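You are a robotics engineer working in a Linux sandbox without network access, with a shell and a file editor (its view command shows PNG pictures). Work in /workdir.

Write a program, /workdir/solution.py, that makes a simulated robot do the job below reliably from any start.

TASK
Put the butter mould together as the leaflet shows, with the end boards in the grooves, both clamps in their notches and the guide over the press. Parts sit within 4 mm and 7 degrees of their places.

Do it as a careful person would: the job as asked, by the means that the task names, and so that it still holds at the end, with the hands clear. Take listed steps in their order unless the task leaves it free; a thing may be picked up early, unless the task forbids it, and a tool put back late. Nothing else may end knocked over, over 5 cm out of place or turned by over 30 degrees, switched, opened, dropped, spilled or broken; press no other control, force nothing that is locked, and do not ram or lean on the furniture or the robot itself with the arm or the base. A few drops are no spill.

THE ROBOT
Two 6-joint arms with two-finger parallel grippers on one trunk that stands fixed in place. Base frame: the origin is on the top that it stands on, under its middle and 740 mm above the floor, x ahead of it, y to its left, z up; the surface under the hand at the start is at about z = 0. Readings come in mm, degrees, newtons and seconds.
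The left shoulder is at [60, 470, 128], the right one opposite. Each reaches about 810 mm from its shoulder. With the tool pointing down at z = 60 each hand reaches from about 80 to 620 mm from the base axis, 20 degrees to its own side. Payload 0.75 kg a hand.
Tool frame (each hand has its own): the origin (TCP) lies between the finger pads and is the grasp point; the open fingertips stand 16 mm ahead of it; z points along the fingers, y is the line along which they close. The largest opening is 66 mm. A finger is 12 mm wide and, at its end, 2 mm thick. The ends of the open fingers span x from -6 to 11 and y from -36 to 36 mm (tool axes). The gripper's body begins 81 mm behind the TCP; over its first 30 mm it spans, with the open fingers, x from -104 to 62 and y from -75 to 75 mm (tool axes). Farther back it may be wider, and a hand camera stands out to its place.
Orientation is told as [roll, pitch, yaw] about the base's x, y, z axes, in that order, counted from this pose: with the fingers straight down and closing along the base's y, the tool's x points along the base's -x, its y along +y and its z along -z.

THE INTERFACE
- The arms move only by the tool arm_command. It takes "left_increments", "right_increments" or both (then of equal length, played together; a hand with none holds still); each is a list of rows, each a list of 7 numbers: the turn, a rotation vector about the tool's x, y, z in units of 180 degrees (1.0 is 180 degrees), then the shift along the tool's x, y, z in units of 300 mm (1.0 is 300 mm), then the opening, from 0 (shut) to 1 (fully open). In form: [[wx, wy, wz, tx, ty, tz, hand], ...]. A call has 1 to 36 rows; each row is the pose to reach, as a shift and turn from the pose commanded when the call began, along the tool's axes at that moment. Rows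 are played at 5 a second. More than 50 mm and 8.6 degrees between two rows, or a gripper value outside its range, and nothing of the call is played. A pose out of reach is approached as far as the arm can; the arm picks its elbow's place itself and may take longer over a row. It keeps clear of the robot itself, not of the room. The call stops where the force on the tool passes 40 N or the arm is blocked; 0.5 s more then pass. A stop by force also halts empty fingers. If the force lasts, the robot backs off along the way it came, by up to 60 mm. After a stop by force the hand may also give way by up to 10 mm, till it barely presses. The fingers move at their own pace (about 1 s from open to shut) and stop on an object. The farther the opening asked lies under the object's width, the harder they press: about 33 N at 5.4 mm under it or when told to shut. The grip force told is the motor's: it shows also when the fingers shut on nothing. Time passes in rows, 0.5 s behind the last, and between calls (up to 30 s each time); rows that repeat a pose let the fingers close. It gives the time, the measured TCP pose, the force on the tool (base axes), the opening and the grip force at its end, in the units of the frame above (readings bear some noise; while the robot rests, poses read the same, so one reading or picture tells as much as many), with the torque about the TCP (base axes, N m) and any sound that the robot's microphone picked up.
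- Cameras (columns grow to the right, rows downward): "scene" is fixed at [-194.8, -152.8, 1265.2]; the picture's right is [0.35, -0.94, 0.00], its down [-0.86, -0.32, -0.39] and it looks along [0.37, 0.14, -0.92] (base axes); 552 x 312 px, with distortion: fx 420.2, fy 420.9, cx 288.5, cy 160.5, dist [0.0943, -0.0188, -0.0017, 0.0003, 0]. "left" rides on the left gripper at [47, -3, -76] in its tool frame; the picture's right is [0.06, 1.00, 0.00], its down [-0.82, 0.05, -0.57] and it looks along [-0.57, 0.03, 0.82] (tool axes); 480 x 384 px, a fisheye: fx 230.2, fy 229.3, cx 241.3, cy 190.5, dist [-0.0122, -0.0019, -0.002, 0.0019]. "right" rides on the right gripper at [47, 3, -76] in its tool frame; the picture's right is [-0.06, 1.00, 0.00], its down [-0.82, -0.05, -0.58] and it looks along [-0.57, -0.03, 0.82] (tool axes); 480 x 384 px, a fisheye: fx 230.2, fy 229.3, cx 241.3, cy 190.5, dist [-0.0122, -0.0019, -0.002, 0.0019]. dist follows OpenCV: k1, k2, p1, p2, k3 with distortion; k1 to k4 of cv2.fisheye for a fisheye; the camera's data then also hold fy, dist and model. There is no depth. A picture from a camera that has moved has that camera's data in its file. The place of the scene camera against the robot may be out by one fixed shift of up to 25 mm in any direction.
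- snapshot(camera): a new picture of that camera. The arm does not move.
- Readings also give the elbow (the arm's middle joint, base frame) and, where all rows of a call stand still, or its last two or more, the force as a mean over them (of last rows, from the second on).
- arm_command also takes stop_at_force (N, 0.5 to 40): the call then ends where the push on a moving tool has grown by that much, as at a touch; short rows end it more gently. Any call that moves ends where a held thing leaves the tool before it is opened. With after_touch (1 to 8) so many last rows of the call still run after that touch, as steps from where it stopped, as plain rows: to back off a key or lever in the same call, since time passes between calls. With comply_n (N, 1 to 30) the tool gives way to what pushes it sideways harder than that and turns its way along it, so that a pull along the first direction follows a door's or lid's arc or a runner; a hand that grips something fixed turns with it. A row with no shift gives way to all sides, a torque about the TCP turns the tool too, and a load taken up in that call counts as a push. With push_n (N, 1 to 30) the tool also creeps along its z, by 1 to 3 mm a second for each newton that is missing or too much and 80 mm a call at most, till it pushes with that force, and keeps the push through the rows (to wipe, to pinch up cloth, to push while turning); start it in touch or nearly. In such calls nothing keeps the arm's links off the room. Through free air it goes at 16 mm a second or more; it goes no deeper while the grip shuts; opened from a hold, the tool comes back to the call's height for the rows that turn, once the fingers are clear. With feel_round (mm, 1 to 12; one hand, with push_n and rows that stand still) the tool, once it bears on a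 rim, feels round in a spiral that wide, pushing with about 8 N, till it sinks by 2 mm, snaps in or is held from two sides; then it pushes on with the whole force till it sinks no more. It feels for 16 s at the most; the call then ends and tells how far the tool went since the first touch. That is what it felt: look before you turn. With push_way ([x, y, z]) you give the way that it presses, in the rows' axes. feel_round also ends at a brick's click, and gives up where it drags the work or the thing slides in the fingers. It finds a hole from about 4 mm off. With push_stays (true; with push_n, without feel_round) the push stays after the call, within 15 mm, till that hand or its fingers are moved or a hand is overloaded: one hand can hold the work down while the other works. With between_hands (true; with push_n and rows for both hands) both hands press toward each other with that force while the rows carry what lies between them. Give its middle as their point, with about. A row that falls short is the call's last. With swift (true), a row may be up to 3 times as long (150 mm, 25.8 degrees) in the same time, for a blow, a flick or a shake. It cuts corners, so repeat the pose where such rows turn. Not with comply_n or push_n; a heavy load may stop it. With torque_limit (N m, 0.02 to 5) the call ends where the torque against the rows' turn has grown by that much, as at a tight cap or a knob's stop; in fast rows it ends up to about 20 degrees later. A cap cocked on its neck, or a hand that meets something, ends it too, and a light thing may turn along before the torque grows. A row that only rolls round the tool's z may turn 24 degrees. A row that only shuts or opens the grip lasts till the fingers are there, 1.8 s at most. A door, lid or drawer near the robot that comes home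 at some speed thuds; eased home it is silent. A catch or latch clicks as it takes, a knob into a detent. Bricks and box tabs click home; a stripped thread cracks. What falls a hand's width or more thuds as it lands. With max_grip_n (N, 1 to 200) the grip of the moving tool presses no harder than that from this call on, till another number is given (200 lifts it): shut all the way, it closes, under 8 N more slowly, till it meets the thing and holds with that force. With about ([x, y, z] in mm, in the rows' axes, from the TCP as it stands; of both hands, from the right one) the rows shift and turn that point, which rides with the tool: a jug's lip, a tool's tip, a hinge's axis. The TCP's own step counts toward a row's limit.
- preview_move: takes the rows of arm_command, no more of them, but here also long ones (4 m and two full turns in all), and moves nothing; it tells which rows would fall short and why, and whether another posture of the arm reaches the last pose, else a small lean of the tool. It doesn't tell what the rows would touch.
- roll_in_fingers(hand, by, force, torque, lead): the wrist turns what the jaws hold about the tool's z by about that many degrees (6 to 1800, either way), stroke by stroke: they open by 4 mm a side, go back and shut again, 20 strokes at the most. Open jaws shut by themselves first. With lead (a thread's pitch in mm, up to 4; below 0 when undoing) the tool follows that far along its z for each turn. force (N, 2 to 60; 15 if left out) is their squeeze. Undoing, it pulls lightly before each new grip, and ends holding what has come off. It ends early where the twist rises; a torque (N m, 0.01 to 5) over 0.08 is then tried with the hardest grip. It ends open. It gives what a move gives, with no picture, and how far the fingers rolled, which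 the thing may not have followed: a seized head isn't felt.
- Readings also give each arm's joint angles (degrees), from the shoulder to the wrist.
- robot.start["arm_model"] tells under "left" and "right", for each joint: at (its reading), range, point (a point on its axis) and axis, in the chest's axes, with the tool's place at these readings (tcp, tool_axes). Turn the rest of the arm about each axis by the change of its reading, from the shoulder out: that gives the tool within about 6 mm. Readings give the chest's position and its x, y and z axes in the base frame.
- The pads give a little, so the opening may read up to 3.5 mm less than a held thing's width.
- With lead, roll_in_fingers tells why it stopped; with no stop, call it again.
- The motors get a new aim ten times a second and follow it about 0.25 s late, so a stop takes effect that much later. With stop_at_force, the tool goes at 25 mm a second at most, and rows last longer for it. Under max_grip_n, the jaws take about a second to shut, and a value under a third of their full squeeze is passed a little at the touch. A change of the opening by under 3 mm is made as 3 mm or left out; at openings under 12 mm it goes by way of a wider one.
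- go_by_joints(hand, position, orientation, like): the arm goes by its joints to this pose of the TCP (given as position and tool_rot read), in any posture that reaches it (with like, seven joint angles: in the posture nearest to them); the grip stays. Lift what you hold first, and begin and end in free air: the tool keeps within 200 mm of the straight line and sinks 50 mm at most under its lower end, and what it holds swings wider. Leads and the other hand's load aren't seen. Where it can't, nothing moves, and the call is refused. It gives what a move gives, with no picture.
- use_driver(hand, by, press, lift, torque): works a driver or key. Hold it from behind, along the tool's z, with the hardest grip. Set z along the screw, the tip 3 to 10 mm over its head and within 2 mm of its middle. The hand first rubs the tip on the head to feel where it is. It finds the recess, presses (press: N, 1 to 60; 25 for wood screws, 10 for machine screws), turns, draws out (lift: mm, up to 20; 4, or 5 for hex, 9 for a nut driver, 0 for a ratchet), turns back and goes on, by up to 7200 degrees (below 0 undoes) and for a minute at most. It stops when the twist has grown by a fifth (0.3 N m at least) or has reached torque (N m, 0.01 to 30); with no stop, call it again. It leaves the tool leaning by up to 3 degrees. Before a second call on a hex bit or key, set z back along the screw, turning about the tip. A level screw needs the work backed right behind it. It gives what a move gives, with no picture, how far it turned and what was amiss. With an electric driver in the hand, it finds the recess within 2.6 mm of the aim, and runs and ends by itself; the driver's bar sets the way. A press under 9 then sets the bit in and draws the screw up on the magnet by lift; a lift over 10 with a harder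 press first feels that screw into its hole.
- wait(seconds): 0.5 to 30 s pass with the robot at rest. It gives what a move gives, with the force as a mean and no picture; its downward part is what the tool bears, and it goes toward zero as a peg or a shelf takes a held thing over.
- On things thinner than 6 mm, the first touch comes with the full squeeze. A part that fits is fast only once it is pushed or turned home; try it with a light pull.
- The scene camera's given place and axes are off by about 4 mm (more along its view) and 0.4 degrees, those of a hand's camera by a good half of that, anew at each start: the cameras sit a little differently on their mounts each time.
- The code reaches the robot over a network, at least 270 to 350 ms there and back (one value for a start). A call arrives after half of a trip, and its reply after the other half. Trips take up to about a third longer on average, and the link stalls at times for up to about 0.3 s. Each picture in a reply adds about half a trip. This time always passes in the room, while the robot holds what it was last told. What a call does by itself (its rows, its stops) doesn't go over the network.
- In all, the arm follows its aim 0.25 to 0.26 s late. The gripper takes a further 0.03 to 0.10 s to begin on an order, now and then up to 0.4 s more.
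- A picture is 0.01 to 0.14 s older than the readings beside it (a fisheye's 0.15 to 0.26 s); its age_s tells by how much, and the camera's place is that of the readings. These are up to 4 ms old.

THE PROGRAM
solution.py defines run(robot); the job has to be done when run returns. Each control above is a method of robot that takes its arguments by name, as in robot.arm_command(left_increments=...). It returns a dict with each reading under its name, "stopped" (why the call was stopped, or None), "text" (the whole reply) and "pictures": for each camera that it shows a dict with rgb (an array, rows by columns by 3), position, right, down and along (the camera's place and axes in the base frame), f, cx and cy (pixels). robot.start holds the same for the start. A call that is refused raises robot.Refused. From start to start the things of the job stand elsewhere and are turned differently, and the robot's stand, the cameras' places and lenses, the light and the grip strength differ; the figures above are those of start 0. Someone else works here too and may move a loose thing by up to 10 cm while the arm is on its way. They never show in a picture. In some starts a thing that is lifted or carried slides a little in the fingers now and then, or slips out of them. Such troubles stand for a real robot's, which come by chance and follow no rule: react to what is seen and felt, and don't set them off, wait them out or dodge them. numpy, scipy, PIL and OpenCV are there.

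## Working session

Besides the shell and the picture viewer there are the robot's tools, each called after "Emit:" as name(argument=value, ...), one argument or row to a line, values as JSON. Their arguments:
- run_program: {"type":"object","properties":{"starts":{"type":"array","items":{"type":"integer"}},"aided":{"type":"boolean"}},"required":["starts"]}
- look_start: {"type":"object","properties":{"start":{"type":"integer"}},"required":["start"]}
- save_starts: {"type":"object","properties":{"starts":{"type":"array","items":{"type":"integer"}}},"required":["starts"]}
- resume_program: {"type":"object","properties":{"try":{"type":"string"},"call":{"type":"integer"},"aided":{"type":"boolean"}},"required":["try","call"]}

Start 0 reads:
time: 0.0
left_position: [341.4, 87.7, 259.7]
left_tool_rot: [0.8, 0.5, -0.3]
left_wrist_force: [0.3, -0.7, -0.3]
left_moment: [0.02, 0.03, 0.02]
left_grip_width: 65.9
left_gripper_force: 0.2
left_joint angles: [53.6, 27.9, 0.0, 43.8, 0.0, 109.2, 53.2]
left_elbow: [174.8, 315.0, 365.1]
right_position: [298.4, -188.0, 258.9]
right_tool_rot: [-0.6, 0.5, 0.2]
right_wrist_force: [0.1, 0.2, -0.4]
right_moment: [0.05, 0.0, 0.01]
right_grip_width: 65.9
right_gripper_force: 0.0
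right_joint angles: [49.8, 2.8, 0.0, 80.8, 0.0, 97.3, 49.5]
right_elbow: [107.9, -414.0, 424.9]
chest position: [-0.2, 0.1, 128.0]
chest axes: [[1.0, -0.0002, 0.0], [0.0002, 1.0, 0.0], [0.0, 0.0, 1.0]]
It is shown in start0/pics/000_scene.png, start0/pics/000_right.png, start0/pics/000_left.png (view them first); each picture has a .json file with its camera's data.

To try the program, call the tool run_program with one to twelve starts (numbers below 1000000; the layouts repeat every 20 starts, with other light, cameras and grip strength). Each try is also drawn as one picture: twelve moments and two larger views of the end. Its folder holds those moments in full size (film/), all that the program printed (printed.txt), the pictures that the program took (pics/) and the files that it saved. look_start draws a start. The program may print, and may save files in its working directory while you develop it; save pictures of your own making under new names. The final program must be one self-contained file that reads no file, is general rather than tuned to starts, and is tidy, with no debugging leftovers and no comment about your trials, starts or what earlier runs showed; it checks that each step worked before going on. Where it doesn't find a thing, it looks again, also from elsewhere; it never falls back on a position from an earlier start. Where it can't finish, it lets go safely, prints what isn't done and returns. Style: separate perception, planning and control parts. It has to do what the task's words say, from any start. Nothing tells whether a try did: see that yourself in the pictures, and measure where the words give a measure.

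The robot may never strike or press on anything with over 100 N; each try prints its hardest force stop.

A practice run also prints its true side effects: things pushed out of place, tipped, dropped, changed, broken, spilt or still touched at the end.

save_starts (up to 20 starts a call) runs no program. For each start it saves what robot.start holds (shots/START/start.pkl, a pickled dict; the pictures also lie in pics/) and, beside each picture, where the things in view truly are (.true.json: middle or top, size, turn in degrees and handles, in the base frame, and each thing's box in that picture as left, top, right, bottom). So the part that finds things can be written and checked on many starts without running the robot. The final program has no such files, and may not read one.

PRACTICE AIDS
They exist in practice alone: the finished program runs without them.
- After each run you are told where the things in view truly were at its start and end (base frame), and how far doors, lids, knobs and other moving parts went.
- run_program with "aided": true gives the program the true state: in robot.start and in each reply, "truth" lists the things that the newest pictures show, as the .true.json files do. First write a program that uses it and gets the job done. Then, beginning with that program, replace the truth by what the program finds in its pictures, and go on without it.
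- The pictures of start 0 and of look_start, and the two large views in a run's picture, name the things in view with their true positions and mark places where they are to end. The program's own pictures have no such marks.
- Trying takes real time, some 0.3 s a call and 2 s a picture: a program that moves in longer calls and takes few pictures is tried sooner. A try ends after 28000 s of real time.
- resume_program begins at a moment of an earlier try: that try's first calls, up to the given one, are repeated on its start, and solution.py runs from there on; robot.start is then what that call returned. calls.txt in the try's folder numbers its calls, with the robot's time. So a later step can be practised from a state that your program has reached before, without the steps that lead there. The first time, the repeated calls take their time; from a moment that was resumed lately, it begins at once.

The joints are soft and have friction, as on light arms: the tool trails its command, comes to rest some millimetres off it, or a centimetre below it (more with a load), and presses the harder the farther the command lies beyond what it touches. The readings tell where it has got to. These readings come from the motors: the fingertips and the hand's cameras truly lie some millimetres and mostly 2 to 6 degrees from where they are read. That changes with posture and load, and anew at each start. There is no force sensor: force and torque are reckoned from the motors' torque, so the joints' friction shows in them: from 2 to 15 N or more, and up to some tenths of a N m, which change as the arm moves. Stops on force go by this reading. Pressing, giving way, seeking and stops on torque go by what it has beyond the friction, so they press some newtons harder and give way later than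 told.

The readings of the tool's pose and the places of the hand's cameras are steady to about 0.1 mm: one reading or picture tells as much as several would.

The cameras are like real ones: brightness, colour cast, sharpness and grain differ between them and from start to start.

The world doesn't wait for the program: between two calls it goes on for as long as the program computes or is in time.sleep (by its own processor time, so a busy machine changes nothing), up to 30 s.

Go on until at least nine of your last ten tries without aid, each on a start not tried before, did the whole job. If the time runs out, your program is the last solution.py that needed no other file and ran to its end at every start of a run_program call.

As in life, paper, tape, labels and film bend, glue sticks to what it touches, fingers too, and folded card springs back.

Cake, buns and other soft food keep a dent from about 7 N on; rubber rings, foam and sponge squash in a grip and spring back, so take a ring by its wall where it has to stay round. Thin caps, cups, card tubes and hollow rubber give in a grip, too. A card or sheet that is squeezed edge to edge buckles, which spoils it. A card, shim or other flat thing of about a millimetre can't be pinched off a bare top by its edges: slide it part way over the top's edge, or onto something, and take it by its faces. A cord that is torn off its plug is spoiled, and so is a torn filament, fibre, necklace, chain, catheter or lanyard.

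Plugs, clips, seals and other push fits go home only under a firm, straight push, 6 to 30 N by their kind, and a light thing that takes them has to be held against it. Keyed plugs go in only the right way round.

```bash
cd /workdir; ls -laR . | head -50; cat start0/pics/*.json; nproc; free -g; python3 -c "import cv2, scipy, numpy; print(cv2.__version__, scipy.__version__, numpy.__version__)"; pip list 2>/dev/null
```

```text
.:
total 16
drwxr-xr-x  4 agent agent 4096 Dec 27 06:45 .
drwxr-xr-x 22 root  root  4096 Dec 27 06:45 ..
drwxr-xr-x  2 agent agent 4096 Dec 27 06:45 pics
drwxr-xr-x  3 agent agent 4096 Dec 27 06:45 start0

./pics:
total 8
drwxr-xr-x 2 agent agent 4096 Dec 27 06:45 .
drwxr-xr-x 4 agent agent 4096 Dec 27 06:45 ..

./start0:
total 12
drwxr-xr-x 3 agent agent 4096 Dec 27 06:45 .
drwxr-xr-x 4 agent agent 4096 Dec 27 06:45 ..
drwxr-xr-x 2 agent agent 4096 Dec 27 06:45 pics

./start0/pics:
total 828
drwxr-xr-x 2 agent agent   4096 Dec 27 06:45 .
drwxr-xr-x 3 agent agent   4096 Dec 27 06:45 ..
-rw-r--r-- 1 agent agent    269 Jan  1  1970 000_left.json
-rw-r--r-- 1 agent agent 249238 Jan  1  1970 000_left.png
-rw-r--r-- 1 agent agent    273 Jan  1  1970 000_right.json
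-rw-r--r-- 1 agent agent 293310 Jan  1  1970 000_right.png
-rw-r--r-- 1 agent agent    276 Jan  1  1970 000_scene.json
-rw-r--r-- 1 agent agent 280816 Jan  1  1970 000_scene.png
{"position": [295.1, 83.4, 335.3], "right": [-0.0549, 0.9985, 0.0125], "down": [0.823, 0.0381, 0.5668], "along": [0.5654, 0.0414, -0.8238], "f": 230.2, "cx": 241.3, "cy": 190.5, "fy": 229.3, "dist": [-0.0122, -0.0019, -0.002, 0.0019], "model": "fisheye", "age_s": 0.23}{"position": [252.3, -184.0, 335.0], "right": [0.0548, 0.9984, -0.013], "down": [0.8225, -0.0377, 0.5674], "along": [0.566, -0.0419, -0.8233], "f": 230.2, "cx": 241.3, "cy": 190.5, "fy": 229.3, "dist": [-0.0122, -0.0019, -0.002, 0.0019], "model": "fisheye", "age_s": 0.232}{"position": [-194.8, -152.8, 1265.2], "right": [0.346, -0.9382, 0.0], "down": [-0.8629, -0.3182, -0.3927], "along": [0.3685, 0.1359, -0.9197], "f": 420.2, "cx": 288.5, "cy": 160.5, "fy": 420.9, "dist": [0.0943, -0.0188, -0.0017, 0.0003, 0], "model": "radial", "age_s": 0.026}2
               total        used        free      shared  buff/cache   available
Mem:               3           0           3           0           0           3
Swap:              0           0           0
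4.12.0 1.16.1 2.3.5
```

View /workdir/start0/pics/000_scene.png

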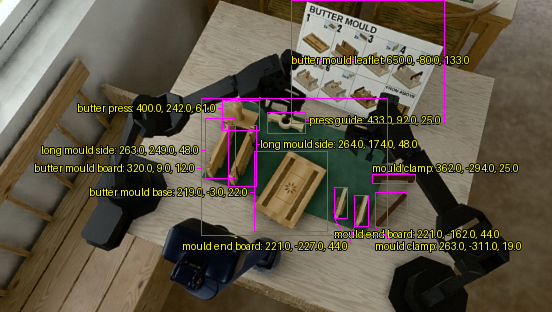

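View /workdir/start0/pics/000_right.png

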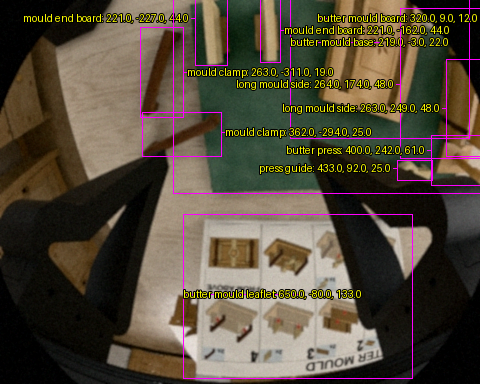

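View /workdir/start0/pics/000_left.png

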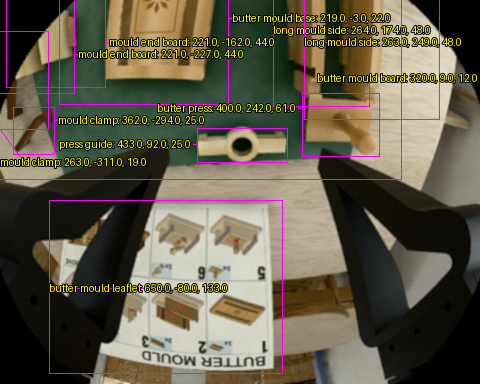

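Emit:
save_starts(
  starts=[0,1,2,3,4,5,6,7,8,9,10,11,12,13,14,15,16,17,18,19],
)

```text
shots/0: start.pkl, pics/000_scene.true.json, pics/000_right.true.json, pics/000_left.true.json
shots/1: start.pkl, pics/000_scene.true.json, pics/000_right.true.json, pics/000_left.true.json
shots/2: start.pkl, pics/000_scene.true.json, pics/000_right.true.json, pics/000_left.true.json
shots/3: start.pkl, pics/000_scene.true.json, pics/000_right.true.json, pics/000_left.true.json
shots/4: start.pkl, pics/000_scene.true.json, pics/000_right.true.json, pics/000_left.true.json
shots/5: start.pkl, pics/000_scene.true.json, pics/000_right.true.json, pics/000_left.true.json
shots/6: start.pkl, pics/000_scene.true.json, pics/000_right.true.json, pics/000_left.true.json
shots/7: start.pkl, pics/000_scene.true.json, pics/000_right.true.json, pics/000_left.true.json
shots/8: start.pkl, pics/000_scene.true.json, pics/000_right.true.json, pics/000_left.true.json
shots/9: start.pkl, pics/000_scene.true.json, pics/000_right.true.json, pics/000_left.true.json
shots/10: start.pkl, pics/000_scene.true.json, pics/000_right.true.json, pics/000_left.true.json
shots/11: start.pkl, pics/000_scene.true.json, pics/000_right.true.json, pics/000_left.true.json
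shots/12: start.pkl, pics/000_scene.true.json, pics/000_right.true.json, pics/000_left.true.json
shots/13: start.pkl, pics/000_scene.true.json, pics/000_right.true.json, pics/000_left.true.json
shots/14: start.pkl, pics/000_scene.true.json, pics/000_right.true.json, pics/000_left.true.json
shots/15: start.pkl, pics/000_scene.true.json, pics/000_right.true.json, pics/000_left.true.json
shots/16: start.pkl, pics/000_scene.true.json, pics/000_right.true.json, pics/000_left.true.json
shots/17: start.pkl, pics/000_scene.true.json, pics/000_right.true.json, pics/000_left.true.json
shots/18: start.pkl, pics/000_scene.true.json, pics/000_right.true.json, pics/000_left.true.json
shots/19: start.pkl, pics/000_scene.true.json, pics/000_right.true.json, pics/000_left.true.json
```

```bash
cd /workdir; ls shots/0 shots/0/pics; cat shots/0/pics/000_scene.true.json; echo; python3 -c "
import pickle
d=pickle.load(open('shots/0/start.pkl','rb'))
for k,v in d.items():
    if k=='pictures':
        for c,p in v.items(): print(c,{a:(b if a!='rgb' else b.shape) for a,b in p.items()})
    else: print(k,repr(v))
"
```

```text
shots/0:
pics
start.pkl

shots/0/pics:
000_left.json
000_left.png
000_left.true.json
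000_right.json
000_right.png
000_right.true.json
000_scene.json
000_scene.png
000_scene.true.json
{"time_s": 0.0, "things": [{"name": "butter mould base", "centre": [219.0, -3.0, 22.0], "size": [216.0, 136.0, 24.0], "yaw": -10.0, "tilt": 1, "foot_top_z": [8.0, 36.0], "box": [254, 151, 327, 231]}, {"name": "long mould side", "centre": [264.0, 174.0, 48.0], "size": [180.0, 14.0, 74.0], "yaw": -180.0, "tilt": 0, "foot_top_z": [11.0, 85.0], "box": [228, 125, 256, 186]}, {"name": "mould end board", "centre": [221.0, -162.0, 44.0], "size": [10.0, 78.0, 65.0], "yaw": -90.0, "tilt": 0, "foot_top_z": [11.0, 76.0], "box": [334, 187, 347, 218]}, {"name": "mould clamp", "centre": [263.0, -311.0, 19.0], "size": [14.0, 126.0, 38.0], "yaw": -115.0, "tilt": 0, "foot_top_z": [0.0, 38.0], "box": [375, 192, 407, 227]}, {"name": "long mould side", "centre": [263.0, 249.0, 48.0], "size": [180.0, 14.0, 74.0], "yaw": 0.0, "tilt": 0, "foot_top_z": [11.0, 85.0], "box": [205, 118, 235, 178]}, {"name": "mould end board", "centre": [221.0, -227.0, 44.0], "size": [10.0, 78.0, 65.0], "yaw": -90.0, "tilt": 0, "foot_top_z": [11.0, 76.0], "box": [354, 195, 368, 226]}, {"name": "mould clamp", "centre": [362.0, -294.0, 25.0], "size": [14.0, 126.0, 38.0], "yaw": 21.0, "tilt": 5, "foot_top_z": [0.0, 50.0], "box": [372, 174, 415, 183]}, {"name": "butter press", "centre": [400.0, 242.0, 61.0], "size": [108.0, 68.0, 100.0], "yaw": -89.0, "tilt": 0, "foot_top_z": [11.0, 111.0], "box": [222, 100, 259, 130]}, {"name": "press guide", "centre": [433.0, 92.0, 25.0], "size": [48.0, 124.0, 28.0], "yaw": 180.0, "tilt": 0, "foot_top_z": [11.0, 39.0], "box": [267, 112, 305, 133]}, {"name": "butter mould board", "centre": [320.0, 9.0, 12.0], "size": [540.0, 310.0, 23.0], "yaw": -90.0, "tilt": 0, "foot_top_z": [0.0, 23.0],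 "box": [201, 98, 387, 235]}, {"name": "butter mould leaflet", "centre": [650.0, -80.0, 133.0], "size": [420.0, 193.0, 265.0], "yaw": -94.0, "tilt": 0, "foot_top_z": [0.0, 265.0], "box": [291, 0, 444, 123]}]}
stopped None
text 'time: 0.0\nleft_position: [341.4, 87.7, 259.7]\nleft_tool_rot: [0.8, 0.5, -0.3]\nleft_wrist_force: [0.3, -0.7, -0.3]\nleft_moment: [0.02, 0.03, 0.02]\nleft_grip_width: 65.9\nleft_gripper_force: 0.2\nleft_joint angles: [53.6, 27.9, 0.0, 43.8, 0.0, 109.2, 53.2]\nleft_elbow: [174.8, 315.0, 365.1]\nright_position: [298.4, -188.0, 258.9]\nright_tool_rot: [-0.6, 0.5, 0.2]\nright_wrist_force: [0.1, 0.2, -0.4]\nright_moment: [0.05, 0.0, 0.01]\nright_grip_width: 65.9\nright_gripper_force: 0.0\nright_joint angles: [49.8, 2.8, 0.0, 80.8, 0.0, 97.3, 49.5]\nright_elbow: [107.9, -414.0, 424.9]\nchest position: [-0.2, 0.1, 128.0]\nchest axes: [[1.0, -0.0002, 0.0], [0.0002, 1.0, 0.0], [0.0, 0.0, 1.0]]'
time 0.0
left_position [341.4, 87.7, 259.7]
left_tool_rot [0.8, 0.5, -0.3]
left_wrist_force [0.3, -0.7, -0.3]
left_moment [0.02, 0.03, 0.02]
left_grip_width 65.9
left_gripper_force 0.2
left_joint angles [53.6, 27.9, 0.0, 43.8, 0.0, 109.2, 53.2]
left_elbow [174.8, 315.0, 365.1]
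right_position [298.4, -188.0, 258.9]
right_tool_rot [-0.6, 0.5, 0.2]
right_wrist_force [0.1, 0.2, -0.4]
right_moment [0.05, 0.0, 0.01]
right_grip_width 65.9
right_gripper_force 0.0
right_joint angles [49.8, 2.8, 0.0, 80.8, 0.0, 97.3, 49.5]
right_elbow [107.9, -414.0, 424.9]
chest position [-0.2, 0.1, 128.0]
chest axes [[1.0, -0.0002, 0.0], [0.0002, 1.0, 0.0], [0.0, 0.0, 1.0]]
scene {'position': array([-194.8, -152.8, 1265.2]), 'right': array([ 0.346 , -0.9382,  0.    ]), 'down': array([-0.8629, -0.3182, -0.3927]), 'along': array([ 0.3685,  0.1359, -0.9197]), 'f': 420.2, 'cx': 288.5, 'cy': 160.5, 'fy': 420.9, 'dist': array([ 0.0943, -0.0188, -0.0017,  0.0003,  0.    ]), 'model': 'radial', 'age_s': 0.026, 'rgb': (312, 552, 3)}
right {'position': array([ 252.3, -184. ,  335. ]), 'right': array([ 0.0548,  0.9984, -0.013 ]), 'down': array([ 0.8225, -0.0377,  0.5674]), 'along': array([ 0.566 , -0.0419, -0.8233]), 'f': 230.2, 'cx': 241.3, 'cy': 190.5, 'fy': 229.3, 'dist': array([-0.0122, -0.0019, -0.002 ,  0.0019]), 'model': 'fisheye', 'age_s': 0.232, 'rgb': (384, 480, 3)}
left {'position': array([295.1,  83.4, 335.3]), 'right': array([-0.0549,  0.9985,  0.0125]), 'down': array([0.823 , 0.0381, 0.5668]), 'along': array([ 0.5654,  0.0414, -0.8238]), 'f': 230.2, 'cx': 241.3, 'cy': 190.5, 'fy': 229.3, 'dist': array([-0.0122, -0.0019, -0.002 ,  0.0019]), 'model': 'fisheye', 'age_s': 0.23, 'rgb': (384, 480, 3)}
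arm_model {'left': {'at': [53.63, 27.92, 0.0, 43.83, 0.02, 109.21, 53.25], 'range': [[-175.0, 175.0], [-104.0, 70.0], [0.0, 0.0], [2.0, 178.0], [-175.0, 175.0], [-105.0, 126.0], [-175.0, 175.0]], 'point': [[60.0, 470.0, -48.0], [60.0, 470.0, 0.0], [60.0, 470.0, 0.0], [174.5, 314.5, 237.2], [287.1, 161.6, 299.9], [343.5, 85.1, 331.2], [342.4, 86.5, 226.5]], 'axis': [[0.0, 0.0, -1.0], [0.8052, 0.593, 0.0], [0.0, 0.0, 0.0], [0.8052, 0.593, 0.0], [-0.5632, 0.7647, -0.3132], [0.8052, 0.5929, -0.0003], [0.0101, -0.0133, 0.9999]], 'slides': [False, False, False, False, False, False, False], 'tcp': [341.5, 87.8, 131.5], 'tool_axes': [[-0.9999, 0.0059, 0.0094], [0.006, 0.9999, 0.0132], [-0.0094, 0.0133, -0.9999]]}, 'right': {'at': [49.78, 2.78, 0.0, 80.77, -0.01, 97.29, 49.5], 'range': [[-175.0, 175.0], [-104.0, 70.0], [0.0, 0.0], [2.0, 178.0], [-175.0, 175.0], [-105.0, 126.0], [-175.0, 175.0]], 'point': [[60.0, -470.0, -48.0], [60.0, -470.0, 0.0], [60.0, -470.0, 0.0], [107.8, -413.5, 296.8], [236.1, -261.7, 319.3], [300.3, -185.9, 330.5], [299.3, -187.0, 225.8]], 'axis': [[0.0, 0.0, 1.0], [-0.7636, 0.6457, 0.0], [0.0, 0.0, 0.0], [-0.7636, 0.6457, 0.0], [0.6416, 0.7587, 0.1124], [-0.7636, 0.6457, -0.0001], [-0.0093, -0.0112, -0.9999]], 'slides': [False, False, False, False, False, False, False], 'tcp': [298.5, -188.1, 130.8], 'tool_axes': [[-1.0, -0.004, 0.0086], [-0.0041, 0.9999, -0.0111], [-0.0085, -0.0112, -0.9999]]}}
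```

```bash
cd /workdir; mkdir -p view; python3 -c "
import cv2,numpy as np
im=cv2.imread('shots/0/pics/000_scene.png')
cv2.imwrite('view/s0.png',cv2.resize(im[0:260,170:470],None,fx=4,fy=4,interpolation=cv2.INTER_CUBIC))
ims=[cv2.imread(f'shots/{i}/pics/000_scene.png') for i in range(20)]
for k in range(2):
    cv2.imwrite(f'view/all{k}.png',np.vstack([np.hstack(ims[k*10+r*3:k*10+r*3+3]) for r in range(3)]))
"
```

```text
(no output)
```

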